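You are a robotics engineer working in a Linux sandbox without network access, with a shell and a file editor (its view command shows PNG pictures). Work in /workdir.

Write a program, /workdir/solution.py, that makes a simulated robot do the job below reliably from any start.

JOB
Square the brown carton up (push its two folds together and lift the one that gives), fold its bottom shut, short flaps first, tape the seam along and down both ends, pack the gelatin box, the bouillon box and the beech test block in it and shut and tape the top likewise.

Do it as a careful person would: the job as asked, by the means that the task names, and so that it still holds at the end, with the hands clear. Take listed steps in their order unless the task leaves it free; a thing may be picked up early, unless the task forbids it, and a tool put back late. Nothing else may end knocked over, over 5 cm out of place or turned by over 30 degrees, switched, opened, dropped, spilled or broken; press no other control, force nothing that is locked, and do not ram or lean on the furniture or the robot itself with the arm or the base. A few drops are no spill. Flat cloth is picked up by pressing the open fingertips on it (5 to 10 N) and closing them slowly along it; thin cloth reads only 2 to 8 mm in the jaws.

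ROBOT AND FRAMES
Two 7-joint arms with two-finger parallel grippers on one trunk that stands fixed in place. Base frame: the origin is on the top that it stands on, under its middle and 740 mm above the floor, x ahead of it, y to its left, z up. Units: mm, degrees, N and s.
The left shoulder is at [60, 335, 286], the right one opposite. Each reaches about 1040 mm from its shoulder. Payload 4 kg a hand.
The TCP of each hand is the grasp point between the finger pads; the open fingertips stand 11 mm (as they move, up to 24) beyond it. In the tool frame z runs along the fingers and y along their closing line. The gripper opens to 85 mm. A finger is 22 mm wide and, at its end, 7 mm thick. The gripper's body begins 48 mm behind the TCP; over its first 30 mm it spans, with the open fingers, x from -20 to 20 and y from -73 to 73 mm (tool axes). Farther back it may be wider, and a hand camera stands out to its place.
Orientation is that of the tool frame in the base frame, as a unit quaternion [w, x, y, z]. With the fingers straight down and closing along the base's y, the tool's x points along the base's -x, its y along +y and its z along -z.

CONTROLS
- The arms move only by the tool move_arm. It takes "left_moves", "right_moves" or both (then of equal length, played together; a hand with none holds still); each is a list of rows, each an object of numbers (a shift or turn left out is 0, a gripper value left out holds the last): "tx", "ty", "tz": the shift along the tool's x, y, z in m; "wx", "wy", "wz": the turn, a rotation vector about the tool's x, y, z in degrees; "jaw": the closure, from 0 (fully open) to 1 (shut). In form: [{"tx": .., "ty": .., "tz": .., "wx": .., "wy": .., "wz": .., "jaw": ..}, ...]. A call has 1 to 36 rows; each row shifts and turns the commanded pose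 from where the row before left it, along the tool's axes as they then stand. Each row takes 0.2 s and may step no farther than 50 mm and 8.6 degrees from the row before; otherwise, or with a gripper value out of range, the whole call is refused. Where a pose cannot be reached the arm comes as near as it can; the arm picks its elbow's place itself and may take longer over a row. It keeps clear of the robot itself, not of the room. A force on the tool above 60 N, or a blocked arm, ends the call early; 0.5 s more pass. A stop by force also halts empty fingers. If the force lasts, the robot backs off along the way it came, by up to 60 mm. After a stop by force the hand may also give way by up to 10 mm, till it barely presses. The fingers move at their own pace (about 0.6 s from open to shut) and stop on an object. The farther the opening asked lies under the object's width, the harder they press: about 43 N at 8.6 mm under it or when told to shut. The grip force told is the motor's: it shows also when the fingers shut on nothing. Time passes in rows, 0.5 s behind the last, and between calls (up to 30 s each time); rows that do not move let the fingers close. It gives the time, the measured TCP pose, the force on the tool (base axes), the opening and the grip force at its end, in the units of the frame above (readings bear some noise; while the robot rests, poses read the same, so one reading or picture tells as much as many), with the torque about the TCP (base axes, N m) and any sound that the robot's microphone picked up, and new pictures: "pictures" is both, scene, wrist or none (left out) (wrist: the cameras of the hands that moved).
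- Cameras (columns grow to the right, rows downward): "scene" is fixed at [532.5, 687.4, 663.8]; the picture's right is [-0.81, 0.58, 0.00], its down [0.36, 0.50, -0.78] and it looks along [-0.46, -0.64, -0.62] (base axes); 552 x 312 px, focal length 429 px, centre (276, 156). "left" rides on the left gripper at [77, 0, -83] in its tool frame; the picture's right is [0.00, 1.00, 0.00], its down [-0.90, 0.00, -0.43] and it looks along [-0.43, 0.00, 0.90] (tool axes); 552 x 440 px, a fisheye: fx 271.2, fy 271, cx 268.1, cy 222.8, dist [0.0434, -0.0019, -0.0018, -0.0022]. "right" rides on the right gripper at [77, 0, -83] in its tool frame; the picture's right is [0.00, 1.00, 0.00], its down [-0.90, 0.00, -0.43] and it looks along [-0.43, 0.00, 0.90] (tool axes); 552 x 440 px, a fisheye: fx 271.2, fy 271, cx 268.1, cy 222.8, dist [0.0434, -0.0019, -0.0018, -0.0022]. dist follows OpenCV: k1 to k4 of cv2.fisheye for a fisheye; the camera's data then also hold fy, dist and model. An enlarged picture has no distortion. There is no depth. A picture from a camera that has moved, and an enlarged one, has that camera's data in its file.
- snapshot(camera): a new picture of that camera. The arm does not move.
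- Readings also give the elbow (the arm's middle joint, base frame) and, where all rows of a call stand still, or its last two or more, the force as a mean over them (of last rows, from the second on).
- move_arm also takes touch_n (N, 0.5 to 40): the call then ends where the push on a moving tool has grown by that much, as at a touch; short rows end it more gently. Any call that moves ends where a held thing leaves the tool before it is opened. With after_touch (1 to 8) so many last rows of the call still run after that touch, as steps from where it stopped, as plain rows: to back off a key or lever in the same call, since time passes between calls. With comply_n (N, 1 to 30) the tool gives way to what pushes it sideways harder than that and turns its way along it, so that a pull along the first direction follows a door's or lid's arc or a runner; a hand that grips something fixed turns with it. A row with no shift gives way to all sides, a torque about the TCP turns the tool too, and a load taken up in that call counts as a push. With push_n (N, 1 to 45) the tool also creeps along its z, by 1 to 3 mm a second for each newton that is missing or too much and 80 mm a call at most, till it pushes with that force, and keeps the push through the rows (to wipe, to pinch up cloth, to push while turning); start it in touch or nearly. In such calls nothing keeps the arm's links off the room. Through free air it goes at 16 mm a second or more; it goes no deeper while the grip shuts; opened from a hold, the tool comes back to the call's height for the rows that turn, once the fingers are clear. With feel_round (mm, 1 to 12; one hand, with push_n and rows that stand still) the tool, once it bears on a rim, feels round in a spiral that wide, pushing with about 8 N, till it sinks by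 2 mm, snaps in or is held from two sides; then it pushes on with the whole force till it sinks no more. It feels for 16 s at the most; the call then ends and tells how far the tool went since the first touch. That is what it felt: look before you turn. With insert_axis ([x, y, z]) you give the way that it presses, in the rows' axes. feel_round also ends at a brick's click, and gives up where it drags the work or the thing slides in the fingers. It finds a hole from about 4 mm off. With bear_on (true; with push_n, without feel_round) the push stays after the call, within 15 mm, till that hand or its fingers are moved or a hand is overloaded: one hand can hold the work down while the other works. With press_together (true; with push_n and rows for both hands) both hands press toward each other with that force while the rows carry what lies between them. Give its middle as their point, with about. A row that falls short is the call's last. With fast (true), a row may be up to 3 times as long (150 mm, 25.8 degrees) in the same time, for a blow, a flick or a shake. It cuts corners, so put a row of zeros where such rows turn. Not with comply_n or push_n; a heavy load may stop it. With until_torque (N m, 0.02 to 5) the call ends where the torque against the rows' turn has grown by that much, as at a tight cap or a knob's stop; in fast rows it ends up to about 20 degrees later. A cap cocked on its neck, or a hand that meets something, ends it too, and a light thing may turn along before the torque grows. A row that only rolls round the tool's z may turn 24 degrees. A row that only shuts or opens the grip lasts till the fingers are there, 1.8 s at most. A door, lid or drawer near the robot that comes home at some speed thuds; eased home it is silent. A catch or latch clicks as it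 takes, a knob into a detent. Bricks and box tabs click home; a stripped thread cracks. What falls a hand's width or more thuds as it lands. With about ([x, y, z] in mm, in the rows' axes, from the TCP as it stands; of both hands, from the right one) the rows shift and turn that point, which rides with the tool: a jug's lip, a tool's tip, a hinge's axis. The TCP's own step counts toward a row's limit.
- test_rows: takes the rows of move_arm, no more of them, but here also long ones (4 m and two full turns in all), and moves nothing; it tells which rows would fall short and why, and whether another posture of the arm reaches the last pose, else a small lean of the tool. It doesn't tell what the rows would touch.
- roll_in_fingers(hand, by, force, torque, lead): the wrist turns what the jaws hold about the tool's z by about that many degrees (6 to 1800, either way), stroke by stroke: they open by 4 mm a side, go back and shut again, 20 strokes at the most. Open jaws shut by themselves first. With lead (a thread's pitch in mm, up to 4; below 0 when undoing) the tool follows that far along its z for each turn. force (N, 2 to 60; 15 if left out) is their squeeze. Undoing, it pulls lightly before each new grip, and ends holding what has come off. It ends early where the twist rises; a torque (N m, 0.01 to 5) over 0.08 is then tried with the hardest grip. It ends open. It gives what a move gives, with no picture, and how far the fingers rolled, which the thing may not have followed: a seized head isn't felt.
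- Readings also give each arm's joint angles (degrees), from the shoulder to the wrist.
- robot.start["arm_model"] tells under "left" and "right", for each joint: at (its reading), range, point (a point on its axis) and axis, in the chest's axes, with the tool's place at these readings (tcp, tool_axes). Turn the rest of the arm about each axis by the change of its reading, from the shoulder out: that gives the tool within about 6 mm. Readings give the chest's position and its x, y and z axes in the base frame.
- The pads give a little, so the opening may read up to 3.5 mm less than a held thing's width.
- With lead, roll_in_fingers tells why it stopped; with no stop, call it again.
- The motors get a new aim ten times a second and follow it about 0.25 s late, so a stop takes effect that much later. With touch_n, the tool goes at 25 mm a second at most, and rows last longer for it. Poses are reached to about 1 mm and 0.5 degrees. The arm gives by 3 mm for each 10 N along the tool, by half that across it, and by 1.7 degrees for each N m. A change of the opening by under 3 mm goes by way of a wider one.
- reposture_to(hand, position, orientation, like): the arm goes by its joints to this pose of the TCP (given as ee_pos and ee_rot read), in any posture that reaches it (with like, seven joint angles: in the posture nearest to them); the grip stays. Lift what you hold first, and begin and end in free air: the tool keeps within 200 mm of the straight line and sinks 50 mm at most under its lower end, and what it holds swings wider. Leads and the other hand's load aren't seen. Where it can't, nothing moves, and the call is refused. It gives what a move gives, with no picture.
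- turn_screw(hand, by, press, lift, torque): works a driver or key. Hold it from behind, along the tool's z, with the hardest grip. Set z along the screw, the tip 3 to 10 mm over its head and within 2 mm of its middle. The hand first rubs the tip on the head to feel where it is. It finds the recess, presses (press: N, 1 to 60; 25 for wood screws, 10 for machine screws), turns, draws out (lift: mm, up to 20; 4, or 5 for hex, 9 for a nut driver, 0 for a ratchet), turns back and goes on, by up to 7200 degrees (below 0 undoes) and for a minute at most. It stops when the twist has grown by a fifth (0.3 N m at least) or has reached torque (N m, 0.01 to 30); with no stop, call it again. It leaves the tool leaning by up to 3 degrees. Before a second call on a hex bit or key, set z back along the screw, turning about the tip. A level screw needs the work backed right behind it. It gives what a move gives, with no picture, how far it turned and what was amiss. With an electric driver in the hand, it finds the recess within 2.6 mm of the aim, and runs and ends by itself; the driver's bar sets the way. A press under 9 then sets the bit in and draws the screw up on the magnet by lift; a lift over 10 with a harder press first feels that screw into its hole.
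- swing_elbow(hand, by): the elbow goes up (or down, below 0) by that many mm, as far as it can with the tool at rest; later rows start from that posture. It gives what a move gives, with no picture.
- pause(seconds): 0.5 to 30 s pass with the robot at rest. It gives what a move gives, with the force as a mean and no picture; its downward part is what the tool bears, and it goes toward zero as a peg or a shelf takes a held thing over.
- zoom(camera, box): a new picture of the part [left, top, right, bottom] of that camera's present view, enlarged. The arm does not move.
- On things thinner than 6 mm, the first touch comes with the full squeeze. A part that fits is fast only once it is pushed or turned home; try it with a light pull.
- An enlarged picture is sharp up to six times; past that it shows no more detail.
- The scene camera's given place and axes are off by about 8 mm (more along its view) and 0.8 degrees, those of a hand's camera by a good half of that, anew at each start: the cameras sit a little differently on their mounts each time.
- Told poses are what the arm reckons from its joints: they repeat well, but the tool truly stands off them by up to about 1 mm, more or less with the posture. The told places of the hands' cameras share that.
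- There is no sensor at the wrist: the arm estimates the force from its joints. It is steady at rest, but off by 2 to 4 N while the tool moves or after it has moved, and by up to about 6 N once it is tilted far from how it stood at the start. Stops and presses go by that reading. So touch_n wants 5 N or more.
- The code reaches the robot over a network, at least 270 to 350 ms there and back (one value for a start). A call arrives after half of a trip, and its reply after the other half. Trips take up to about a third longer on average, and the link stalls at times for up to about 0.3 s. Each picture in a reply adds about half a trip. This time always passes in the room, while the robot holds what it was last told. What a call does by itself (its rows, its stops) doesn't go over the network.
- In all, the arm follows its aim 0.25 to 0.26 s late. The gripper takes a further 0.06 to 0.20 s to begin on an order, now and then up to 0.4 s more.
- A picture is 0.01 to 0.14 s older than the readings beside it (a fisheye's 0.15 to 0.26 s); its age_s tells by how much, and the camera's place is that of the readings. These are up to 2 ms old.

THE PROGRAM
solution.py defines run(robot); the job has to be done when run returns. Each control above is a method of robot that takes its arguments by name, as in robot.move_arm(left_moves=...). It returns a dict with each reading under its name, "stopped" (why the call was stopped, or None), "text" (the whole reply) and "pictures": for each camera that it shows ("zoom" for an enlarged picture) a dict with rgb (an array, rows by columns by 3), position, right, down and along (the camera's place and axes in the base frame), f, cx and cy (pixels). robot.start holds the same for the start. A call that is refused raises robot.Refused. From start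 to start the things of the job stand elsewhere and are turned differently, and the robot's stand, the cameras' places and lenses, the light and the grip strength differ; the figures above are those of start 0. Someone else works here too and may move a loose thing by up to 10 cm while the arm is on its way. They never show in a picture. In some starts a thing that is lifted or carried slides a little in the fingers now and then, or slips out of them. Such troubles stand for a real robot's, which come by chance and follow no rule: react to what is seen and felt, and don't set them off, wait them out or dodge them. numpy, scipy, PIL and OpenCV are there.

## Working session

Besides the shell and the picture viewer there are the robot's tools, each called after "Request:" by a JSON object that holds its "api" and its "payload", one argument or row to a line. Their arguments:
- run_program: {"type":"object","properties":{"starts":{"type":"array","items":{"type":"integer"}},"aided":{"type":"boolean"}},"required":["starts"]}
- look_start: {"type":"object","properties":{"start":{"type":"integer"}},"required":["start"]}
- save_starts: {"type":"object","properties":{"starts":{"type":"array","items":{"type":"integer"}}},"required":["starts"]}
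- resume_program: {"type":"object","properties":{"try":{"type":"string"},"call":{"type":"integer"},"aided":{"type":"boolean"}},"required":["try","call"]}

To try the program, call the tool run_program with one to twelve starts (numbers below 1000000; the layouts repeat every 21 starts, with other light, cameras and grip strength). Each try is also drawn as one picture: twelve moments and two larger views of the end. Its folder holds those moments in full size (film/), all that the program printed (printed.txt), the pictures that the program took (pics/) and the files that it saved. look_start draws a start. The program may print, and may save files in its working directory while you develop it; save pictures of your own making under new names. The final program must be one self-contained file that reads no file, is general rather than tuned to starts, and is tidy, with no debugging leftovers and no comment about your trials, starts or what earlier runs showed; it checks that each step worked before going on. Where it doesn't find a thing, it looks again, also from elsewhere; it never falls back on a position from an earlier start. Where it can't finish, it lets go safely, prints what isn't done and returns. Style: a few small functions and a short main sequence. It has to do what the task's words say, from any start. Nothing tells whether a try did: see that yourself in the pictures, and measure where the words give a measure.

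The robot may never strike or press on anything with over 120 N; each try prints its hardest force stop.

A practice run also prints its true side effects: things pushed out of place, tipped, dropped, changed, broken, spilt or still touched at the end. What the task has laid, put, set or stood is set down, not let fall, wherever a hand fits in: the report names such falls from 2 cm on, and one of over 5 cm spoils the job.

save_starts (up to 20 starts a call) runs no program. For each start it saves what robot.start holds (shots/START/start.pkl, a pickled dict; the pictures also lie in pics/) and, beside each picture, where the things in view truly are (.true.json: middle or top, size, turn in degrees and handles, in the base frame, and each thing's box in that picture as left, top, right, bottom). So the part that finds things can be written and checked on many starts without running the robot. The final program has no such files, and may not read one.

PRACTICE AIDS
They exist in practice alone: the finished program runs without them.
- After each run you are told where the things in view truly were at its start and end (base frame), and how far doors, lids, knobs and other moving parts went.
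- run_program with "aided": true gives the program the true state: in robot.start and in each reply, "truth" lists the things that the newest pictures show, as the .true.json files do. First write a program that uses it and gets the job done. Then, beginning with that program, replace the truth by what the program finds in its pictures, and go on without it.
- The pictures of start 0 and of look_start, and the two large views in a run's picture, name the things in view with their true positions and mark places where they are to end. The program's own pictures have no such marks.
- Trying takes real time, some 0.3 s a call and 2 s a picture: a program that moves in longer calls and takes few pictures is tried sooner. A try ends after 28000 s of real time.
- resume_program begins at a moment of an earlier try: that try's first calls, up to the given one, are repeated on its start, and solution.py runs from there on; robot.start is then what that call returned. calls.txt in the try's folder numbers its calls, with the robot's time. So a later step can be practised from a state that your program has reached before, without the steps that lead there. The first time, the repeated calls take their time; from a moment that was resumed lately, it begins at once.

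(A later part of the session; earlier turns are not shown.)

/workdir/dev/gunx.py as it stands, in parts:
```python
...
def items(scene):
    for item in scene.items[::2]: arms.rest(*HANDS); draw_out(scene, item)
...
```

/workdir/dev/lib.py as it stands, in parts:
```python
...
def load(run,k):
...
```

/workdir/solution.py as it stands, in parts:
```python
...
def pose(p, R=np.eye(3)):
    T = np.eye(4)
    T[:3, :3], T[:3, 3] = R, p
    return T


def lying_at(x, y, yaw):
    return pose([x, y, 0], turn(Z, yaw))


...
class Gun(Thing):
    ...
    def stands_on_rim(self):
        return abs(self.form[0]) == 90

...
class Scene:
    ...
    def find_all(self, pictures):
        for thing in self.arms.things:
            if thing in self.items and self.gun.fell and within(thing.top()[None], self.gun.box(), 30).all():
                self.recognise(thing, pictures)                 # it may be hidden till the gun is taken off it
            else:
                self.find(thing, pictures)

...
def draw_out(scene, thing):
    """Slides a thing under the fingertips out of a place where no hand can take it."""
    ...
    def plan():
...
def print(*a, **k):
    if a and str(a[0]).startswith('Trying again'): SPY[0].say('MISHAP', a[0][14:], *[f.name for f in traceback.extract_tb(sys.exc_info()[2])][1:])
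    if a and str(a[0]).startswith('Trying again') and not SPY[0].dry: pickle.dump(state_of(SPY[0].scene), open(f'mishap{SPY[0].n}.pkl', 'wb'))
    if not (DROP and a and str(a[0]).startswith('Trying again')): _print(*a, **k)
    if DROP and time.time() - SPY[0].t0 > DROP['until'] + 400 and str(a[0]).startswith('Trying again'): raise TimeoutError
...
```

```bash
cd /workdir; cat src/f_job.py | sed -n 1,470p
```

```text
# ---------------------------------------------------------------- picking and placing

OVER_FLAPS = 200


def from_above(T, height=110):
    return [shifted(T, height * Z), T]


def first(options, what):
    for option in options:
        return option
    raise OutOfReach(f"no arm can reach {what}")


def nearer_first(T):
    return HANDS[::1 if T[1, 3] > 0 else -1]


def carry(arms, h, A, B, height=110):
    """Down to A, up again, across, and down to B."""
    return from_above(A) + arms.over_bench(h, shifted(A, height * Z), shifted(B, height * Z)) + [B]


def pick_up(scene, thing, h, grip, way):
    """Takes a thing in a posture that suits the way that the hand is to go from the grip's pose."""
    arms, width = scene.arms, thing.width
    path = scene.approach(thing, lambda: {h: way(thing.pose @ grip)})[h]
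    arms.set_opening([h], min(85, width + 32))
    if thing is scene.gun:
        arms.feel({h: path[:2]})
        arms.set_opening([h], 0)
    else:
        arms.feel({h: [path[0], shifted(path[1], 21 * Z)]})
        arms.feel({h: path[1]}, step=1.5, force=7)
        arms.close_gently(h, width)
    if not arms.grips(h) or abs(arms.opening(h) - width) > 6:
        raise Failed(f"the fingers missed the {thing.name}")
    arms.held[h] = thing, grip
    if thing is scene.gun and not thing.form.any():
        thing.core = grip @ scene.core_in_hand(h)
    arms.shift([h], 110 * Z, step=20)


def put_down(scene, h, goal, height=110, slack=22):
    """Lowers the held thing till it stands, at most slack above the goal."""
    arms = scene.arms
    thing, grip = arms.held[h]
    arms.reach({h: from_above(goal @ grip, height)})
    if thing is scene.gun and not thing.form.any():
        grip = scene.grip_on_gun(h)
    if arms.move({h: shifted(goal @ grip, 22 * Z)}, step=10, touch_n=12):
        for force in (7, 11):                                   # a light touch high up may be only the estimate's noise
            if not near(arms.at(h), goal @ grip, 8, 8):
                arms.move({h: shifted(goal @ grip, -6 * Z)}, step=3, touch_n=force)
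    elif apart(arms.at(h), goal @ grip)[0] > slack:
        arms.dead_ends[h].append(arms.aim[h])
        arms.move({h: shifted(goal @ grip, height * Z)}, step=20)
        raise Failed(f"the {thing.name} came down on something")
    thing.pose, thing.fell = goal, thing is scene.gun and thing.form.any()
    del arms.held[h]
    arms.set_opening([h], arms.opening(h) + 8)
    arms.shift([h], height * Z, step=20)


def can_take(arms, h, thing, T, grip, room=8, gap=-3):
    """Whether the hand can come down on the thing at T, with that much room and that gap to the other things."""
    hand = carried(T @ grip, hand_balls(thing.width + 12))
    return arms.gap_to_things(hand, thing) > gap and arms.can(h, from_above(T @ grip), room)


def item_grips(arms, item, T, leans, depth, room, carton_pose=None):
    """The hands and grips with which the item can be taken at T, also with the open carton at carton_pose."""
    for lean, h, out in itertools.product(leans, nearer_first(T), (X, -X)):
        grip = pose((item.form[2] + 20 - depth) * Z, leaning(out, lean))
        hand = carried(T @ grip, hand_balls(item.width + 12))
        if carton_pose is None or box_gap(hand, *spanning(carton_pose, [-114, -121, 0], [114, 121, 180])) > min(room, 22) - 6:
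            if can_take(arms, h, item, T, grip, room):
                yield h, grip


def work_zone(scene):
    """Boxes round the parts of the bench that the carton and the hands will sweep before the packing is done."""
    carton, site = copy(scene.carton), pose(scene.site[:3, 3])
    zone = [spanning(site, [-138, -138, 0], [138, 138, 0])]
    if carton.stance != "upright":
        zone += [spanning(site, [0, -135, 0], [155, 135, 0]), spanning(site, [-45, -600, 0], [140, 600, 0])]
    if carton.stance == "lying":
        zone += [(T, carton.bounds()[1] + 15) for start in (carton.pose, scene.flat_place) for T in sliding(scene, start)]
        if carton.form[0] <= 18:
            carton.pose = scene.flat_place
        hand = carried(np.array(pinning(carton, *way_to_pin(scene.arms, carton))[:3]), hand_balls(0)).reshape(-1, 4)
        zone += [(lying_at(x, y, 0), np.full(3, min(r, 28) + 12)) for x, y, z, r in hand if z - r < 37]
    return zone


def in_the_way(item, T, zone, margin=0):
    return any(within(carried(T, item.solids(item.form)), box, margin).any() for box in zone)


def free_places(scene, thing, radius, yaws=range(0, 180, 45)):
    """Places for the thing outside the work zone and a hand's width from other things, those near the site first."""
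    zone = work_zone(scene) + [(T, half + [25, 40, 0]) for T, half in (other.box() for other in scene.arms.standing(thing))]
    spots = GRID[::2, ::2][(scene.open_bench & (norm(GRID - scene.site[:3, 3], axis=2) < radius))[::2, ::2]]
    taken = np.any([within(spots, box, 25) for box in zone], 0)
    spots = spots[within(spots, scene.bench, -80 if thing is scene.gun else -36) & ~taken]
    for p, yaw in itertools.product(sorted(spots, key=lambda p: norm(p - scene.site[:3, 3])), yaws):
        T = lying_at(*p[:2], yaw) @ pose(-thing.middle())
        if not in_the_way(thing, T, zone, 5) and scene.arms.room(carried(T, thing.balls())) > 10:
            yield T


def ways_to_pack(scene, item, T, carton_pose, room):
    """The hands, grips and slots that take the item from T into the carton, with the hand's camera over its middle."""
    for h, grip in item_grips(scene.arms, item, T, (0, 10, -10), 14, room, carton_pose):
        slot = item.packed() @ lying_at(0, 0, 180 * (grip[0, 0] < 0))
        if scene.arms.can(h, carry(scene.arms, h, T @ grip, carton_pose @ slot @ grip, OVER_FLAPS), room):
            yield h, grip, slot


def begin_stroke(scene, thing, way, shifts):
    """Takes shut fingers to the start of way(R, shift), for the first shift that a hand can make. Returns hand and path."""
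    arms, hands, shut = scene.arms, nearer_first(thing.pose), hand_balls(0)
    arms.set_opening(HANDS, 0)
    for room, by, lean, h, angle in itertools.product((16, -2), shifts, (0, 20, 35, 50), hands, range(0, 360, 30)):
        path = partial(way, leaning(heading(angle), lean), by)
        hand = carried(np.array(path()), shut)
        if (arms.gap_to_things(hand, thing) > 0 and ball_gap(hand[1, shut[:, 2] < -40], carried(thing.pose, thing.balls())) > 8
                and arms.can(h, path(), room)):
            return h, scene.approach(thing, lambda: {h: path()})[h]
    raise OutOfReach(f"no arm can reach the {thing.name}")


def end_stroke(scene, thing, h, by):
    scene.arms.shift([h], 110 * Z)
    thing.pose = shifted(thing.pose, by)
    scene.find(thing, [scene.picture(h)])
    scene.arms.rest(*HANDS)


def draw_out(scene, thing):
    """Slides a thing under the fingertips out of a place where no hand can take it."""
    arms = scene.arms

    def gain(by):
        places = [carried(shifted(thing.pose, share * by), thing.balls()) for share in (0.3, 0.6, 1)]
        room = sum(min(arms.room(balls), arms.gap_to_things(balls, thing), 80) for balls in places)
        on_bench = within(thing.top()[None] + by, scene.bench, -50).all()
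        return room - norm(thing.top() + by - scene.site[:3, 3]) / 3 + 500 * on_bench

    def way(R, by):
        T = touching(thing.top() + by / 7, R, -Z)
        return from_above(T) + from_above(shifted(T, by))[::-1]

    shifts = sorted(70 * heading(np.arange(0, 360, 30)[:, None]), key=gain, reverse=True)
    h, path = begin_stroke(scene, thing, way, [by for by in shifts if gain(by) > gain(0 * Z) - 40])
    by = (path[2] - path[1])[:3, 3]
    arms.feel({h: shifted(path[1], 75 * Z)})
    if arms.move({h: shifted(path[1], 15 * Z)}, step=5, touch_n=11):        # it may lie on top of something
        arms.move({h: shifted(path[1], -10 * Z)}, step=3, touch_n=6)
    arms.move({h: [shifted(arms.aim[h], shift - 4 * Z) for shift in (0, by)]}, step=8)
    end_stroke(scene, thing, h, by)


def first_in_reach(scene, thing, moves):
    """The first of the moves(), once the thing has been drawn out far enough for there to be one."""
    for _ in range(3):
        for move in moves():
            return move
        draw_out(scene, thing)
    return first(moves(), f"the {thing.name}")


def shift_item(scene, item, places):
    """Takes the item to the first of the places that a hand can carry it to, with a roomy grip or else a tight one."""
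    arms, (places,) = scene.arms, itertools.tee(places, 1)

    def moves():
        for leans, depth, room in ((0, 20, -20, 35), 20, 8), ((0, 10, -10, 25, -25, 40), 16, 3):
            if grips := list(item_grips(arms, item, item.pose, leans, depth, room)):
                for goal in (place @ lying_at(0, 0, yaw) for place in copy(places) for yaw in (0, 180)):
                    yield from ((h, grip, goal) for h, grip in grips if can_take(arms, h, item, goal, grip, 18, 12)
                                and arms.can(h, carry(arms, h, item.pose @ grip, goal @ grip), room))

    arms.rest(*HANDS)
    h, grip, goal = first_in_reach(scene, item, moves)
    pick_up(scene, item, h, grip, lambda T: carry(arms, h, T, goal @ grip))
    put_down(scene, h, goal)
    scene.find(item, [scene.picture(h)])


def places_to_pack_from(scene, item, carton_pose):
    return (T for T in free_places(scene, item, 470) if any(ways_to_pack(scene, item, T, carton_pose, 15)))


def set_aside(scene, item):
    """Takes an item out of the carton's way, if possible to where it can be packed from."""
    if in_the_way(item, item.pose, work_zone(scene)):
        in_reach = (T for T in free_places(scene, item, 950)
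                    if any(item_grips(scene.arms, item, T, (0, 20), 20, 40, scene.site)))
        shift_item(scene, item, itertools.chain(places_to_pack_from(scene, item, scene.site), in_reach))


def pack(scene, item):
    arms, carton = scene.arms, scene.carton
    if item not in arms.things:
        return
    arms.rest(*HANDS)
    if not any(ways_to_pack(scene, item, item.pose, carton.pose, 3)):
        shift_item(scene, item, places_to_pack_from(scene, item, carton.pose))
        arms.rest(*HANDS)
    h, grip, slot = first(ways_to_pack(scene, item, item.pose, carton.pose, 3), f"the {item.name}")
    pick_up(scene, item, h, grip, lambda T: carry(arms, h, T, carton.pose @ slot @ grip, OVER_FLAPS))
    scene.approach(carton, lambda: {h: from_above(carton.pose @ slot @ grip, OVER_FLAPS)})
    put_down(scene, h, carton.pose @ slot, OVER_FLAPS, 86 - item.form[2])
    if not scene.is_packed(item, scene.picture(h)):
        raise Failed(f"the {item.name} does not show in the carton")


# ---------------------------------------------------------------- setting the carton up

def sliding(scene, start):
    """The flat carton's way to its place. It turns with the fingers only while it slides, so a short way gets a detour."""
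    detour = max(0, 80 - apart(start, scene.flat_place)[0]) * SIDE[scene.gun_hand] * Y
    return [shifted(between(start, scene.flat_place, k / 4), detour * sin(45 * k)) for k in range(5)]


def drag_into_place(scene):
    """Slides the flat carton under the fingertips to where both hands reach its folds."""
    arms, carton = scene.arms, scene.carton

    def way(grip):
        return from_above(carton.pose @ grip, 170) + [T @ grip for T in sliding(scene, carton.pose)[1:]]

    for slack in (1, 1.2, 1.5, 2.5):
        if near(carton.pose, scene.flat_place, 14 * slack, 4 * slack):
            return
        arms.rest(*HANDS)
        grips = [pose([x, 0, 14], leaning(out, 0)) for x in (0, -60, 60) for out in (X, -X, Y, -Y)]
        h, grip = first(((h, grip) for grip in grips for h in HANDS if arms.can(h, way(grip))), "the flat carton")
        path = scene.approach(carton, lambda: {h: way(grip)})[h]
        arms.move({h: shifted(path[1], 90 * Z)})
        arms.feel({h: shifted(path[1], 18 * Z)})
        arms.move({h: path[1]}, step=4)
        arms.move({h: path[2:]}, step=10, angle=3)
        arms.shift([h], 100 * Z)
        carton.pose = scene.flat_place
        scene.look_at_carton()
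    raise Failed("the flat carton does not follow the fingers")


def against(point, out, lean, depth, forward):
    """Shut fingers whose flank touches point from the side out, depth above their tips, the wrist tipped ahead."""
    ahead = unit(X - out * out[0])
    R = leaning(out, lean)
    R = axes(R[:, 2] * cos(forward) - ahead * sin(forward), R[:, 0])
    return pose(point - R @ [-11, 0, 22 - depth], R)


def at_low_fold(carton, angle, push):
    """The hand that backs the fold which stays on the bench, while the walls stand at this angle."""
    e, late = carton.pose[:3, 0], max(0, angle - 50)
    return against(carton.low_fold() + (push - BOARD * sin(angle)) * e + (5 + late / 5) * Z, -e, 0.7 * late, 0, 32 + late / 4)


def at_high_fold(carton, angle, push=0):
    """The hand on the fold that gives: under it with the fingers' flank, and past upright with their tips."""
    e = carton.pose[:3, 0]
    foot = carton.low_fold() + (LENGTH - push) * e + BOARD * Z
    along, normal = cos(angle) * e + sin(angle) * Z, sin(angle) * e - cos(angle) * Z
    lean, depth = np.interp(angle, [0, 40], [0, 10]), np.interp(angle, [2, 20, 45], [0.4, 8, 14])
    T = against(foot + WIDTH * along + BOARD * normal, e, lean, depth, 32)
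    return T if angle < 90 else touching(foot + (WIDTH - 18) * along + BOARD * normal, T[:3, :3], -normal)


def fold_hands(carton):
    """The hand for the fold that gives, and the hand for the other fold."""
    return HANDS[::1 if carton.pose[1, 0] > 0 else -1]


def push_open(scene):
    """Pushes the two folds together and lifts the one that gives."""
    arms, carton = scene.arms, scene.carton
    if carton.form[0] > 18:
        return
    drag_into_place(scene)
    (lifter, stopper), low, high = fold_hands(carton), partial(at_low_fold, carton), partial(at_high_fold, carton)
    arms.set_opening(HANDS, 0)
    paths = scene.approach(carton, lambda: {stopper: from_above(low(2, -15), 90) + [low(55, 0), low(88, 0)],
                                            lifter: from_above(high(2, -15), 90) + [high(55), high(88)]})
    arms.feel({h: path[:2] for h, path in paths.items()})
    arms.move({stopper: low(2, 12), lifter: high(2, 14)}, step=3)
    arms.move({lifter: [high(10, 13), high(20, 11)]}, step=3)
    sweep = [(a, np.interp(a, [20, 55], [3, 0])) for a in np.r_[20:88:16j]] + [(a, 0) for a in np.r_[80:22:9j]] + [(22, -15)]
    arms.move({stopper: [low(*place) for place in sweep], lifter: [high(*place) for place in sweep]}, step=14)
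    arms.shift(HANDS, 90 * Z)
    carton.open_to(33)
    scene.look_at_carton()
    if carton.form[0] <= 18:
        raise Failed("the fold did not give")


def pinning(carton, swing, lean):
    """The path on which the fingertips pin a lower flap to the bench. They come from ahead, or from swing further round."""
    e, ahead = carton.pose[:3, 0], carton.pose[:3, 1] * np.sign(carton.pose[0, 1])
    R = leaning(e * sin(swing) - ahead * cos(swing), -lean)
    T = touching(carton.low_fold() + 98 * e + np.copysign(112, cos(swing)) * ahead + BOARD * Z, R, -Z)
    return [shifted(T, 8 * Z - 50 * R[:, 2]), shifted(T, 8 * Z)] + 3 * [shifted(T, -7 * Z)]


def way_to_pin(arms, carton):
    def fits(way):
        return any(room > 0 for _, room, _, _ in arms.ways(fold_hands(carton)[1], pinning(carton, *way), True, 100))

    return first(filter(fits, [(0, 52), (152, 58), (152, 62), (152, 65), (160, 65)]), "a flap to pin")


def square_up(scene):
    """Pins a flap to the bench and takes the walls past upright, as they spring back."""
    arms, carton = scene.arms, scene.carton
    if carton.form[0] > 72:
        return
    (lifter, pinner), high = fold_hands(carton), partial(at_high_fold, carton)
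    arms.set_opening(HANDS, 0)
    way = way_to_pin(arms, carton)
    paths = scene.approach(carton, lambda: {
        pinner: pinning(carton, *way), lifter: from_above(high(carton.form[0] - 6, -15), 90) + [high(55), high(88), high(135)]})
    arms.feel({h: path[:2] for h, path in paths.items()})
    arms.move({pinner: paths[pinner][2]}, step=3)
    arms.move({lifter: [high(a) for a in np.linspace(carton.form[0] - 6, 127, 20)]})
    arms.move({lifter: [high(a) for a in range(129, 144, 2)]}, touch_n=10)
    arms.move({lifter: [high(a) for a in np.linspace(128, 70, 9)] + [high(70, -20)]})
    arms.move({lifter: shifted(arms.aim[lifter], 60 * Z), pinner: paths[pinner][1]}, step=12)
    arms.move({pinner: paths[pinner][0]})
    carton.open_to(80)
    scene.look_at_carton()
    if carton.form[0] <= 72:
        raise Failed("the carton does not stay open")


def roll_over(scene, grasp, start, end, goal, stance):
    """Holds the carton between both hands at grasp, rolls it about the line between them and sets it down at goal.

    start and end tell where the hands' cameras point: 0 is ahead, 90 up and 180 back.
    """
    arms, carton = scene.arms, scene.carton
    half = (LENGTH if abs(carton.pose[1, 0]) > 0.7 else WIDTH) / 2 + BOARD

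    def hand(h, angle, gap):
        out, camera, lean = SIDE[h] * Y, X * cos(angle) + Z * sin(angle), 15 * cos(angle)
        R = axes(-out * cos(lean) - camera * sin(lean), camera)
        return pose(out * (half + gap + 11 * abs(sin(lean))) - 22.5 * R[:, 2], R)

    def plan():
        point, yaw = carried(carton.pose, grasp[None])[0], (bearing(carton.pose[:3, 0]) + 45) % 90 - 45
        frame = pose(point, turn(Z, yaw))
        corners = carried(inv(frame) @ carton.pose, carton.solids(carton.form).reshape(-1, 3))
        paths = {h: [frame @ hand(h, start, gap) for gap in (38, 10, -8)] for h in HANDS}
        for share in np.linspace(0, 1, max(abs(end - start) // 6, 8)):
            low = (corners @ turn(Y, (start - end) * share).T).min(0)
            x, y, _ = point + (goal - point) * share
            x = max(x + 55 * (start != end) * sin(180 * share) ** 0.7, 92 - low[0])
            frame = pose([x, y, 12 - low[2]], turn(Z, yaw * (1 - share)))
            for h in HANDS:
                paths[h].append(frame @ hand(h, start + (end - start) * share, -8))
        return paths

    def check_squeeze():
        if (arms.give("left") - arms.give("right"))[1] < 6:
            raise Failed("the hands do not feel the carton between them")

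    arms.set_opening(HANDS, 21)
    paths = scene.approach(carton, plan)
    arms.move({h: path[:2] for h, path in paths.items()})
    arms.move({h: path[2] for h, path in paths.items()}, step=4)
    check_squeeze()
    # The fingers keep opening a little, or the robot may take their give for a lost grip and stop squeezing.
    arms.move({h: path[3:] for h, path in paths.items()}, step=12, opening=24.3)
    check_squeeze()
    arms.shift(HANDS, -16 * Z, step=3, touch_n=7, opening=27.6)
    arms.move({h: shifted(arms.aim[h], 48 * SIDE[h] * Y) for h in HANDS}, step=6)
    centre = turn(Y, start - end) @ (carton.box()[0][:3, 3] - carried(carton.pose, grasp[None])[0]) + goal
    carton.pose = lying_at(*centre[:2], 90 * round(bearing(carton.pose[:3, 0]) / 90))
    form = carton.form if stance == carton.stance else np.array([90.0, 0, 0])
    carton.stance, carton.form = stance, form
    scene.look_at_carton()
    if abs(carton.form[2] - form[2]) > 35:
        raise Failed("the carton does not stand with its open flaps up")


def stand_on_its_top(scene):
    if scene.carton.stance != "lying":
        return
    if scene.carton.pose[0, 1] < 0:
        roll_over(scene, np.array([0, 28, 102]), 0, 90, 232 * X, "inverted")
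    else:
        roll_over(scene, np.array([0, 22, 114]), 90, 0, scene.site[:3, 3], "inverted")


def turn_upright(scene):
    if scene.carton.stance != "upright":
        roll_over(scene, 98 * Z, 180, 0, scene.site[:3, 3], "upright")


def off_site(scene):
    """How far the carton, whose two ends are alike, is shifted and turned from the site."""
    if apart(scene.carton.pose, scene.site)[1] > 110:
        scene.carton.pose = scene.carton.pose @ lying_at(0, 0, 180)
    return apart(scene.carton.pose, scene.site)


def slide_to_site(scene):
    """Takes the standing carton by a long flap and slides it round till it stands as the site does."""
    arms, carton = scene.arms, scene.carton

    def way(grip):
        return from_above(carton.pose @ grip, 70) + [
            shifted(between(carton.pose, scene.site, k / 10), 3 * (k < 10) * Z) @ grip for k in range(1, 11)]

    for slack in (1, 1, 1.5):
        if np.less(off_site(scene), (12 * slack, 5 * slack)).all():
            return
        h = OTHER[scene.gun_hand]
        arms.rest(scene.gun_hand)
        arms.set_opening([h], 45)
        grips = [pose([0, 77 * side, carton.rim], turn(X, side * carton.form[2])) @ pose(63 * Z, leaning(out, 0))
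                 for side in (-1, 1) for out in (X, -X)]
        grip = first((grip for grip in grips if arms.can(h, way(grip))), "the carton's flap")
        path = scene.approach(carton, lambda: {h: way(grip)})[h]
        arms.feel({h: path[:2]})
        arms.set_opening([h], 0)
        arms.move({h: path[2:]}, step=15, angle=5)
        arms.set_opening([h], 45)
        arms.shift([h], 70 * Z)
        carton.pose = scene.site
        scene.look_at_carton()
    raise Failed("the carton does not turn with the hand")


def bring_back_to_site(scene):
    """Lifts a standing carton that has strayed back between both hands, or else slides it by an open flap."""
    carton = scene.carton
    if carton.stance == "lying" or np.less(off_site(scene), (22, 8)).all():
        return
    with suppress(OutOfReach):
        if off_site(scene)[1] < 40:
            return roll_over(scene, min(98, carton.rim - 21) * Z, 0, 0, scene.site[:3, 3], carton.stance)
    with suppress(OutOfReach):
        if carton.form[2] < 65:
            slide_to_site(scene)


# ---------------------------------------------------------------- flaps and tape

def on_flaps(scene, kind, angles, inside=False):
    """Paths on which the fingertips of the two hands follow a pair of flaps through these angles."""
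    carton, paths = scene.carton, {}
    axis, half, drop, radius, leans, thick = {"short": (X, LENGTH / 2, BOARD, 55, (12, 12), 4),
                                              "long": (Y, WIDTH / 2, 0, 50, (10, 26), 1)}[kind]
    axis = axis * np.sign((carton.pose[:3, :3] @ axis) @ [1, SIDE[scene.gun_hand], 0])
    for h, out, lean in zip((OTHER[scene.gun_hand], scene.gun_hand), (-axis, axis), leans):
        paths[h] = []
        for a in angles:
            along, normal = Z * cos(a) - out * sin(a), out * cos(a) + Z * sin(a)
            R = leaning(out, np.interp(a, [-30, 25, 100, 150], [0, lean, lean, 0]))
            point = half * out + (carton.rim - drop) * Z + radius * along + (0 if inside else thick) * normal
            paths[h].append(carton.pose @ touching(point, R, normal if inside else -normal))
    return paths
```

```bash
cd /workdir; cat src/f_job.py | sed -n 471,900p; cat src/g_main.py
```

```text
def bend_flaps(scene, kind, start, end, back):
    """Bends a pair of flaps from start to end and follows them back. Returns False if they jam on the way."""
    arms, inside = scene.arms, end < start

    def sweep(a, b):
        return on_flaps(scene, kind, np.linspace(a, b, int(abs(b - a) / 8) + 2), inside)

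    arms.set_opening(HANDS, 25 if kind == "short" else 42)
    paths = scene.approach(scene.carton, lambda: {
        h: from_above(shifted(path[0], (0 if inside else 25) * path[0][:3, 0] * [1, 1, 0]), 70) + path
        for h, path in sweep(start, end).items()})
    free = arms.move(paths, step=20, touch_n=18)
    if free:
        arms.move(sweep(end, back))
    arms.move({h: shifted(arms.aim[h], (scene.carton.rim + 130 - arms.aim[h][2, 3]) * Z) for h in HANDS}, step=20)
    return free


def spread_long_flaps(scene):
    if not bend_flaps(scene, "long", scene.carton.form[2] + 20, -80, -30):
        raise Failed("the long flaps do not bend outward")
    scene.carton.form[2] = -40
    scene.look_at_carton()


def fold_flaps(scene):
    """Overbends the short flaps so that they stay level, then creases the long ones over them."""
    carton = scene.carton
    if carton.form[2] > 15:
        spread_long_flaps(scene)
    bend_flaps(scene, "short", min(carton.form[1], 60) - 5, 168, 85)
    carton.form[1] = 90
    if not bend_flaps(scene, "long", carton.form[2] - 12, 91, 30):
        raise Failed("the long flaps jam on the short ones")
    carton.form[2] = 45
    scene.look_at_carton()


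class Taping:
    """Poses and moves of the hand with the tape gun. Places are the roller's, from the middle of the seam."""

    END = LENGTH / 2 + BOARD + Gun.ROLLER_RADIUS
    DOWN, PUSH = -47, 8

    def __init__(self, scene, grip):
        self.arms, self.h, self.carton = scene.arms, scene.gun_hand, scene.carton
        self.grip, self.offset = grip, np.zeros(3)

    def seam(self):
        return self.carton.pose @ pose((self.carton.rim + 2.5) * Z + self.offset)

    def tool(self, x, z, tilt, force=0 * Z):
        """The aim at which the roller presses with that force, as the arm gives."""
        roller = self.seam() @ pose([x, 0, z], axes(Y, Z * sin(tilt) - X * cos(tilt)))
        T, force = roller @ inv(Gun.ROLLER) @ self.grip, self.carton.pose[:3, :3] @ force
        lever = roller[:3, 3] - T[:3, 3]
        return shifted(T, 0.45 * force + 3e-5 * np.cross(np.cross(lever, force), lever))

    def outline(self):
        return [self.tool(*place) for place in (
            (-self.END - 16, 18, -22), (-self.END - 16, self.DOWN, -22), (-self.END, 12, -22), (-5, 12, -22),
            (0, 12, -22), (self.END, 12, 15), (self.END, self.DOWN, 15), (self.END, self.DOWN, -8), (self.END + 40, 20, 0))]

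    def press(self, x, z, tilt, normal):
        """Rolls to a place, and corrects the carton's place by where the roller bears on it."""
        give, _ = apart(self.tool(x, z, tilt), self.tool(x, z, tilt, -self.PUSH * normal))
        for _ in range(6):
            self.arms.move({self.h: self.tool(x, z, tilt, -self.PUSH * normal)}, step=5, angle=3)
            roller = inv(self.seam()) @ self.arms.at(self.h) @ inv(self.grip) @ Gun.ROLLER
            miss = normal @ (roller[:3, 3] - [x, 0, z])
            self.offset += miss * normal
            if abs(miss) < give / 4:
                return
        raise Failed("the roller does not bear on the carton")

    def start(self):
        """Up the first end and along the first half of the seam."""
        arms, h, top = self.arms, self.h, Gun.ROLLER_RADIUS
        arms.feel({h: self.outline()[:2]})
        for z in (self.DOWN, -8):
            self.press(-self.END, z, -22, -X)
        arms.move({h: [self.tool(-113, 6, -22), self.tool(-110, top - 1, -22)]}, step=3)
        for x in (-100, -55, -5):
            self.press(x, top, -22, Z)

    def finish(self):
        """Along the second half of the seam and down the other end, where tipping the gun back cuts the tape."""
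        arms, h, top = self.arms, self.h, Gun.ROLLER_RADIUS
        for x, tilt in ((30, -18), (62, -2), (85, 13)):
            self.press(x, top, tilt, Z)
        corner = [self.tool(self.END - top + 15 * sin(a), 14 * cos(a), 15) for a in (0, 30, 60, 90)]
        arms.move({h: [self.tool(108, top, 15, -self.PUSH * Z), *corner, self.tool(self.END + 2, -8, 15)]}, step=4)
        for z in (-10, self.DOWN):
            self.press(self.END, z, 15, X)
        for tilt in range(8, -17, -6):
            blade = max(0, 13.8 * cos(tilt) - 24 * sin(tilt) - top)
            arms.move({h: self.tool(self.END + blade, self.DOWN, tilt, -self.PUSH * X)}, angle=3)
            if "snap" in arms.reply["text"]:
                break

    def lift_off(self):
        """Away from the carton, and so far that the tape tears if it is not cut."""
        roller = inv(self.seam()) @ self.arms.at(self.h) @ inv(self.grip) @ Gun.ROLLER
        out = (roller[2, 3] < 0) * np.sign(roller[0, 3]) * self.carton.pose[:3, 0]
        shifts = 30 * out, 30 * out + 75 * Z, 150 * Z - 20 * out
        self.arms.move({self.h: [shifted(self.arms.aim[self.h], by) for by in shifts]}, step=12)


def holding(carton, x, y, height, aside=1):
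    """A hand whose fingertips press on the long flaps: square across the seam, or leant aside for the tape gun."""
    R = leaning(heading(-43 * aside), 24 + 15 * aside)
    return carton.pose @ touching(np.array([x, y, carton.rim + 2.5 + height]), R, -Z)


def hold_shut(scene, holder, postures):
    """Presses the long flaps down, and sees where that has left the carton.

    The fingers come together before the hand leans aside, or they would turn the carton with them.
    """
    arms, carton = scene.arms, scene.carton
    holds = [(62, 0, 100, 0), (62, 0, -2, 0), (62, 0, -5, 0), (62, 0, -5, 0.5), (62, 0, -6)]
    path = scene.approach(carton, lambda: {holder: [holding(carton, *hold) for hold in holds]}, postures)[holder]
    arms.move({holder: path[:2]}, step=6)
    arms.set_opening([holder], 36)
    arms.move({holder: path[2:]}, step=6, angle=5)
    shut = copy(carton)
    shut.form = np.array([carton.form[0], 90, 90])
    found = scene.fit(shut, [scene.picture(holder)], [carton.pose @ lying_at(0, 0, yaw) for yaw in (-10, 0, 10)], rigid=True)
    if not (2 < arms.give(holder)[2] < 10.5 and found and near(found[0], carton.pose, 22, 9)):
        raise Failed("the long flaps do not lie shut under the fingers")
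    carton.pose, carton.form = found[0], shut.form


def look_at_end(scene, end):
    """A picture of the seam and of one end of the carton."""
    arms, carton = scene.arms, scene.carton

    def views():
        for h, across, height in itertools.product(HANDS[::1 if edge[1] > -end * 120 else -1], (0, -70, 70), (270, 330)):
            eye = carried(carton.pose, np.array([[end * 240, across, carton.rim + height]]))[0]
            for up in (end * X, -Y, Y):
                yield h, view(eye, edge, carton.pose[:3, :3] @ up)

    edge = carried(carton.pose, np.array([[end * LENGTH / 2, 0, carton.rim]]))[0]
    arms.rest(*HANDS)
    return scene.picture_from(*first(((h, T) for h, T in views() if arms.can(h, [T], 35)), "a view of the carton's end"))


def is_taped(carton, picture, end):
    """Whether one half of the seam and the wall below it look unlike the bare card beside them."""
    looks = cv2.blur(np.dstack([picture.tint, 0.5 * np.log(picture.grey + 4.0)]), (3, 3))
    on_top = [(end * x, carton.rim + 3) for x in range(0, 101, 5)]
    on_wall = [(end * (LENGTH / 2 + BOARD), carton.rim - down) for down in range(14, 31, 2)]
    for places in (on_top, on_wall):
        lines = carried(carton.pose, np.array([[[x, y, z] for x, z in places] for y in (-10, 10, -40, 40)]))
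        seen = picture.sample(looks, lines)
        if np.median(norm(seen[:2] - seen[2:], axis=2)) < 0.06:
            return False
    return True


def on_handle(lean, x, out=X):
    """A grip on the gun's handle, with the hand's camera toward out and the wrist leant the other way."""
    return pose([x, 0, 31], leaning(out, -lean))


def pick_up_gun(scene, h, grip, work):
    """Takes the gun, if possible in a posture that the arm can keep on its way to the work's path and along it."""
    arms, down = scene.arms, from_above(scene.gun.pose @ grip)
    onward = arms.over_bench(h, down[0], work[0]) + work
    if not arms.can(h, down + onward, 0):
        onward = []
    pick_up(scene, scene.gun, h, grip, lambda T: from_above(T) + onward)


def tip_gun_over(scene):
    """Pushes the gun off the rim of its roll, if possible onto its side plate."""
    gun = scene.gun

    def way(R, by):
        start, end = (touching(gun.top() + shift, R, -Z) for shift in (-by - 34 * Z, by + 4 * Z))
        return from_above(start) + from_above(end)[::-1]

    toward_plate = 55 * sin(gun.form[0]) * gun.pose[:3, 1]
    balls = carried(gun.pose, gun.balls())
    h, path = begin_stroke(scene, gun, way, [by for by in (toward_plate, -toward_plate)
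                                             if scene.arms.room(carried(pose(by), balls)) > 0])
    scene.arms.feel({h: path[:3]})
    gun.form = np.zeros(2)
    end_stroke(scene, gun, h, (path[2] - path[1])[:3, 3] * [0.5, 0.5, 0])


def take_stray_gun(scene):
    """Takes the gun with a grip that leads home, or else to a place with such a grip. Returns the hand and its goal."""
    arms, gun, hands = scene.arms, scene.gun, (scene.gun_hand, OTHER[scene.gun_hand])
    if gun.stands_on_rim():
        with suppress(OutOfReach):
            tip_gun_over(scene)
    options = [on_handle(lean, x, out) for out, leans in ((X, (25, 0, 45, -20, 60)), (-X, (0, -30, 20)))
               for x in (18, -15) for lean in leans]
    homeward = [grip for grip in options if can_take(arms, hands[0], gun, gun.home, grip)]

    def moves():
        relays = (T for T in free_places(scene, gun, 950, range(0, 360, 45))
                  if any(can_take(arms, hands[0], gun, T, grip, 20) for grip in homeward))
        if grips := [(h, grip) for h in hands for grip in options
                     if not gun.stands_on_rim() and can_take(arms, h, gun, gun.pose, grip)]:
            for goal in itertools.chain([gun.home], relays):
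                yield from ((h, grip, goal) for h, grip in grips if can_take(arms, h, gun, goal, grip))

    h, grip, goal = first_in_reach(scene, gun, moves)
    pick_up_gun(scene, h, grip, from_above(goal @ grip))
    return h, goal


def hand_over(arms, giver, taker, grip):
    arms.set_opening([taker], 0)
    if not arms.grips(taker):
        raise Failed("the other hand missed the tape gun")
    arms.held[taker] = arms.held.pop(giver)[0], grip
    arms.set_opening([giver], 60)


def turn_gun_over(scene):
    """The other hand takes the hanging gun by the end of its handle and turns it round for a new grip."""
    arms, h, helper = scene.arms, scene.gun_hand, OTHER[scene.gun_hand]
    hanging, grip = pose([180, 160 * SIDE[h], 300], axes(heading(45 * SIDE[h]), -Z)), arms.held[h][1]
    tail = [pose([-40, 0, 29], axes(X, -Z) @ turn(Z, angle)) for angle in (0, 90, 180)]
    turning, away = [hanging @ T for T in tail], hanging @ grip @ pose(-110 * Z)
    arms.set_opening([helper], 60)
    arms.reach({h: [hanging @ grip, away]})
    arms.reach({helper: from_above(turning[0], 70) + turning})
    arms.feel({helper: turning[0]})
    hand_over(arms, h, helper, tail[0])
    arms.move({h: away})
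    arms.move({helper: turning})
    arms.feel({h: hanging @ grip})
    hand_over(arms, helper, h, grip)
    scene.gun.form = (180, 0) - scene.gun.form
    arms.shift([helper], 70 * Z)
    arms.rest(helper)


def put_gun_back(scene):
    """Lays the gun where it was found, with its side plate down. Where one grip does not do, it takes more."""
    arms, gun = scene.arms, scene.gun
    for _ in range(4):
        arms.rest(*HANDS)
        h, goal = (scene.gun_hand, gun.home) if arms.held else take_stray_gun(scene)
        if gun.is_home() and gun.form.any():
            turn_gun_over(scene)
        put_down(scene, h, goal)
        scene.find(gun, [scene.picture(h)])
        if gun.is_home() and not gun.form.any():
            return
    raise Failed("the tape gun does not lie where it was found")


def fetch_gun(scene):
    arms, gun, h = scene.arms, scene.gun, scene.gun_hand

    def grips():
        options = itertools.starmap(on_handle, [(45, 24), (45, 8), (52, -10), (58, -24), (68, -24), (25, 28)])
        return (grip for grip in options
                if can_take(arms, h, gun, gun.pose, grip) and arms.can(h, Taping(scene, grip).outline()))

    arms.rest(*HANDS)
    if gun.form.any() or next(grips(), None) is None:
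        put_gun_back(scene)
    taping = Taping(scene, first(grips(), "the tape gun"))
    pick_up_gun(scene, h, taping.grip, taping.outline())
    return taping


def draw_tape(scene):
    """One hand holds the long flaps shut while the other draws the tape over them and down both ends."""
    arms, carton, h, holder = scene.arms, scene.carton, scene.gun_hand, OTHER[scene.gun_hand]
    taping, ahead, beside = fetch_gun(scene), (62, 0, -6), (15, -55, -5)
    holds = [holding(carton, *hold) for hold in 4 * [ahead] + 5 * [beside]]
    postures = arms.best_postures({h: taping.outline(), holder: holds})
    hold_shut(scene, holder, postures)
    arms.reach({h: taping.outline()}, postures)
    try:
        taping.grip = scene.grip_on_gun(h)
        taping.start()
        arms.shift([holder], 40 * Z, step=6)
        arms.move({holder: [holding(carton, 50, -58, 35), holding(carton, 15, -55, 12)]}, step=15, opening=17)
        arms.move({holder: holding(carton, *beside)}, step=4)
        taping.grip = scene.grip_on_gun(h)
        taping.finish()
        carton.taped_as = carton.stance
    finally:
        taping.lift_off()
    arms.move({holder: holding(carton, 15, -60, 60)}, step=10)


def tape_seam(scene):
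    carton, gun = scene.carton, scene.gun
    if carton.taped_as != carton.stance:
        draw_tape(scene)
    if scene.arms.held or gun.form.any() or not gun.is_home():
        put_gun_back(scene)
    pictures = {end: look_at_end(scene, end) for end in (-1, 1)}
    scene.find(carton, list(pictures.values()))
    if not all(is_taped(carton, picture, end) for end, picture in pictures.items()):
        carton.taped_as = None
        raise Failed("the tape does not lie along the seam and down both ends")
# ---------------------------------------------------------------- the job

def steps(scene):
    yield "find the things", Scene.survey
    for item in scene.items:
        yield f"move the {item.name} out of the way", partial(set_aside, item=item)
    yield "bring the carton within reach", drag_into_place
    yield "push the carton open", push_open
    yield "square it up", square_up
    yield "stand it bottom up", stand_on_its_top
    yield "turn it for taping", slide_to_site
    yield "fold the bottom shut", fold_flaps
    yield "tape the bottom", tape_seam
    yield "turn the carton over", turn_upright
    yield "open the top wide", spread_long_flaps
    for item in scene.items:
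        yield f"pack the {item.name}", partial(pack, item=item)
    yield "fold the top shut", fold_flaps
    yield "tape the top", tape_seam


def let_go(scene):
    """Draws empty hands back, returns what a hand holds to where it took it, and rests the arms."""
    arms = scene.arms
    for h in HANDS:
        if h not in arms.held:
            arms.set_opening([h], min(85, arms.opening(h) + 14))
            with suppress(Failed):
                upright = arms.aim[h][2, 2] < -0.9
                arms.draw_back(h, max(70, upright * (250 - arms.aim[h][2, 3])))
    arms.rest(*HANDS)
    for h, (thing, _) in list(arms.held.items()):
        put_down(scene, h, thing.pose)
    arms.rest(*HANDS)


def recover(scene):
    """Lets go, looks where everything is, and puts right what has strayed."""
    let_go(scene)
    if scene.site is None:
        return
    arms, carton = scene.arms, scene.carton
    pictures = [picture for h in HANDS for picture in scene.look_round(h)]
    scene.find(carton, pictures)
    for item in scene.loose_items():
        if carton.stance == "upright" and (not scene.recognise(item, pictures) or carton.surrounds(item)):
            arms.rest(*HANDS)
            centre = carton.pose[:3, 3]
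            scene.is_packed(item, scene.picture_from(scene.gun_hand, view(centre + 400 * Z, centre, SIDE[scene.gun_hand] * Y)))
    scene.find_all(pictures)
    for item in scene.loose_items():
        set_aside(scene, item)
    bring_back_to_site(scene)


def attempt(scene, step, tries=7):
    """Does a step, and begins it anew after a mishap."""
    for k in range(tries):
        try:
            if k:
                recover(scene)
            return step(scene)
        except (Failed, scene.robot.Refused) as mishap:
            if k == tries - 1:
                raise
            print(f"Trying again: {mishap}.")


def run(robot):
    scene = Scene(robot)
    to_do = list(steps(scene))
    try:
        while to_do:
            attempt(scene, to_do[0][1])
            del to_do[0]
    except (Failed, robot.Refused) as mishap:
        print(f"Gave up: {mishap}. Not done: {'; '.join(name for name, _ in to_do)}.")
    with suppress(Failed, robot.Refused):
        let_go(scene)
```

```bash
cd /workdir; cat dev/drops.py; grep -n "def ball_gap" -A6 src/*.py; grep -n "def room" -A12 src/b_motion.py; python3 -m pyflakes --version 2>&1 | head -1
```

```text
import re,glob,sys
for f in sorted(glob.glob(f'/workdir/runs/{sys.argv[1]}/log.txt')):
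    out=[];n=0;last=''
    for l in open(f):
        m=re.match(r'\s*#(\d+)',l)
        if m: n=m[1]
        if l.startswith('SIMULATED'): out.append(f'\n   #{n} DROP '+re.sub(r'\. *',' ',l[15:].strip()).replace(' at ','').replace(' 0',''))
        elif l.startswith('MISHAP'):
            a,b=l[7:].split('. ',1) if '. ' in l else (l,'')
            if 'left the fingers' in a and out and 'DROP' in out[-1]: continue
            out.append(f'#{n} '+a.replace('the tape gun','G').replace('the ','')[:48]+'/'+'.'.join(w[:8] for w in b.split()[-3:-1]))
        elif l.startswith('see tape gun') and int(n)>100:
            m=re.search(r'at (.*)',l); t=re.sub(r'\.\d*','',m[1]) if m else 'no'; t=re.sub(r' +',' ',t).replace('[ ','[').replace(' [0 0]','')
            if t!=last: out.append('{'+t+'}')
            last=t
        elif l.startswith('ONCE'): out.append('DONE')
    print(f.split('/')[3][9:],*out)
src/a_geometry.py:129:def ball_gap(A, B):
src/a_geometry.py-130-    """The least gap between two sets of balls."""
src/a_geometry.py-131-    a, b = A[..., :3], B[..., :3]
src/a_geometry.py-132-    squares = (a * a).sum(-1)[..., None] + (b * b).sum(-1)[..., None, :] - 2 * a @ b.swapaxes(-1, -2)
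src/a_geometry.py-133-    return ((np.sqrt(np.abs(squares)) - B[..., None, :, 3]).min(-1) - A[..., 3]).min(-1)
src/a_geometry.py-134-
src/a_geometry.py-135-
249:    def room(self, balls):
250-        return min(ball_gap(balls, TRUNK), *(box_gap(balls, *box) for box in self.furniture))
251-
252-    def clearance(self, h, q, at_work=False, in_step=False):
253-        """For each posture, the room to what stands still, from the links to the furniture, and to the other arm.
254-
255-        A hand at work may touch things, and an arm that moves in step with this one is judged elsewhere.
256-        """
257-        balls = self.chain[h].balls(q, self.body(h))
258-        shy = balls[:, :12] if at_work else balls
259-        still = [(shy[..., 2] - shy[..., 3]).min(1), ball_gap(balls[:, 3:], TRUNK),
260-                 ball_gap(balls[:, 11:], balls[:, :4]), ball_gap(balls[:, 12:24], balls[:, 4:9]),
261-                 *(box_gap(balls[:, 1:], *box) for box in self.furniture),
python3.13: No module named pyflakes
```

```bash
cd /workdir; cat > /tmp/t1.py <<'EOF'
exec(open('/workdir/dev/lib.py').read())
import time
def prep(st):
    sc=load('065_start'+st,10); a=sc.arms
    for n in 'move feel set_opening rest shift'.split(): setattr(a,n,lambda *x,**k: True)
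    sc.approach=lambda t,plan,like=None: plan(); sc.find=lambda *x: None; sc.picture=lambda *x: None
    return sc
for st,(x,y,yaw,form) in (('82',(-198,181,-6,(-90,-19))),('73',(-184,47,41,(-90,-19))),('76',(63,-18,58,(180,0)))):
    for f in (tip_gun_over,lambda sc:draw_out(sc,sc.gun),lambda sc:draw_out(sc,sc.items[0])):
        sc=prep(st); g=sc.gun; g.fell=True; g.pose=lying_at(x,y,yaw); g.form=np.array(form,float); t=time.time(); i0=sc.items[0].pose[:2,3]
        if f is tip_gun_over and not g.stands_on_rim(): continue
        try: f(sc); print(st,f.__name__,'ok',g.pose[:2,3],sc.items[0].pose[:2,3]-i0,round(time.time()-t))
        except Failed as e: print(st,f.__name__,e,round(time.time()-t))
sc=prep('73'); sc.gun.fell=True; sc.gun.pose=lying_at(-184,47,41); sc.gun.form=np.array([-90.,-19]); sc.recognise=lambda t,p: print('hidden',t.name); sc.find_all([])
EOF
OMP_NUM_THREADS=1 timeout 100 python3 /tmp/t1.py
cat src/[a-y]*.py > solution.py; python3 - <<'EOF'
import ast,re,collections
s=open('/workdir/solution.py').read(); t=ast.parse(s)
words=collections.Counter(re.findall(r'[A-Za-z_]\w*',s))
for n in ast.walk(t):
    if isinstance(n,(ast.FunctionDef,ast.ClassDef)) and words[n.name]<2: print('unused',n.name)
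    if isinstance(n,ast.Name) and isinstance(n.ctx,ast.Store) and words[n.id]<2: print('unused',n.id)
print(len(s.splitlines()),max(map(len,s.splitlines())))
EOF
```

```text
82 tip_gun_over ok [-203.7  126.3] [0. 0.] 0
82 <lambda> ok [-128.  181.] [0. 0.] 0
82 <lambda> ok [-198.  181.] [35.  60.6] 0
73 tip_gun_over ok [-220.1   88.5] [0. 0.] 0
73 <lambda> ok [-123.4   12. ] [0. 0.] 0
73 <lambda> ok [-184.   47.] [-35.  -60.6] 0
76 <lambda> ok [123.6  17. ] [0. 0.] 1
76 <lambda> ok [ 63. -18.] [ 60.6 -35. ] 0
hidden bouillon box
1947 128
```

```bash
cd /workdir; rm -rf /tmp/src_066; cp -r src /tmp/src_066; cp solution.py /tmp/final_066.py; python3 -m py_compile solution.py && grep -c -E "DROP|pickle|open\(" solution.py; grep -n -E "DROP|pickle|[^_]open\(" solution.py
```

```text
1
```

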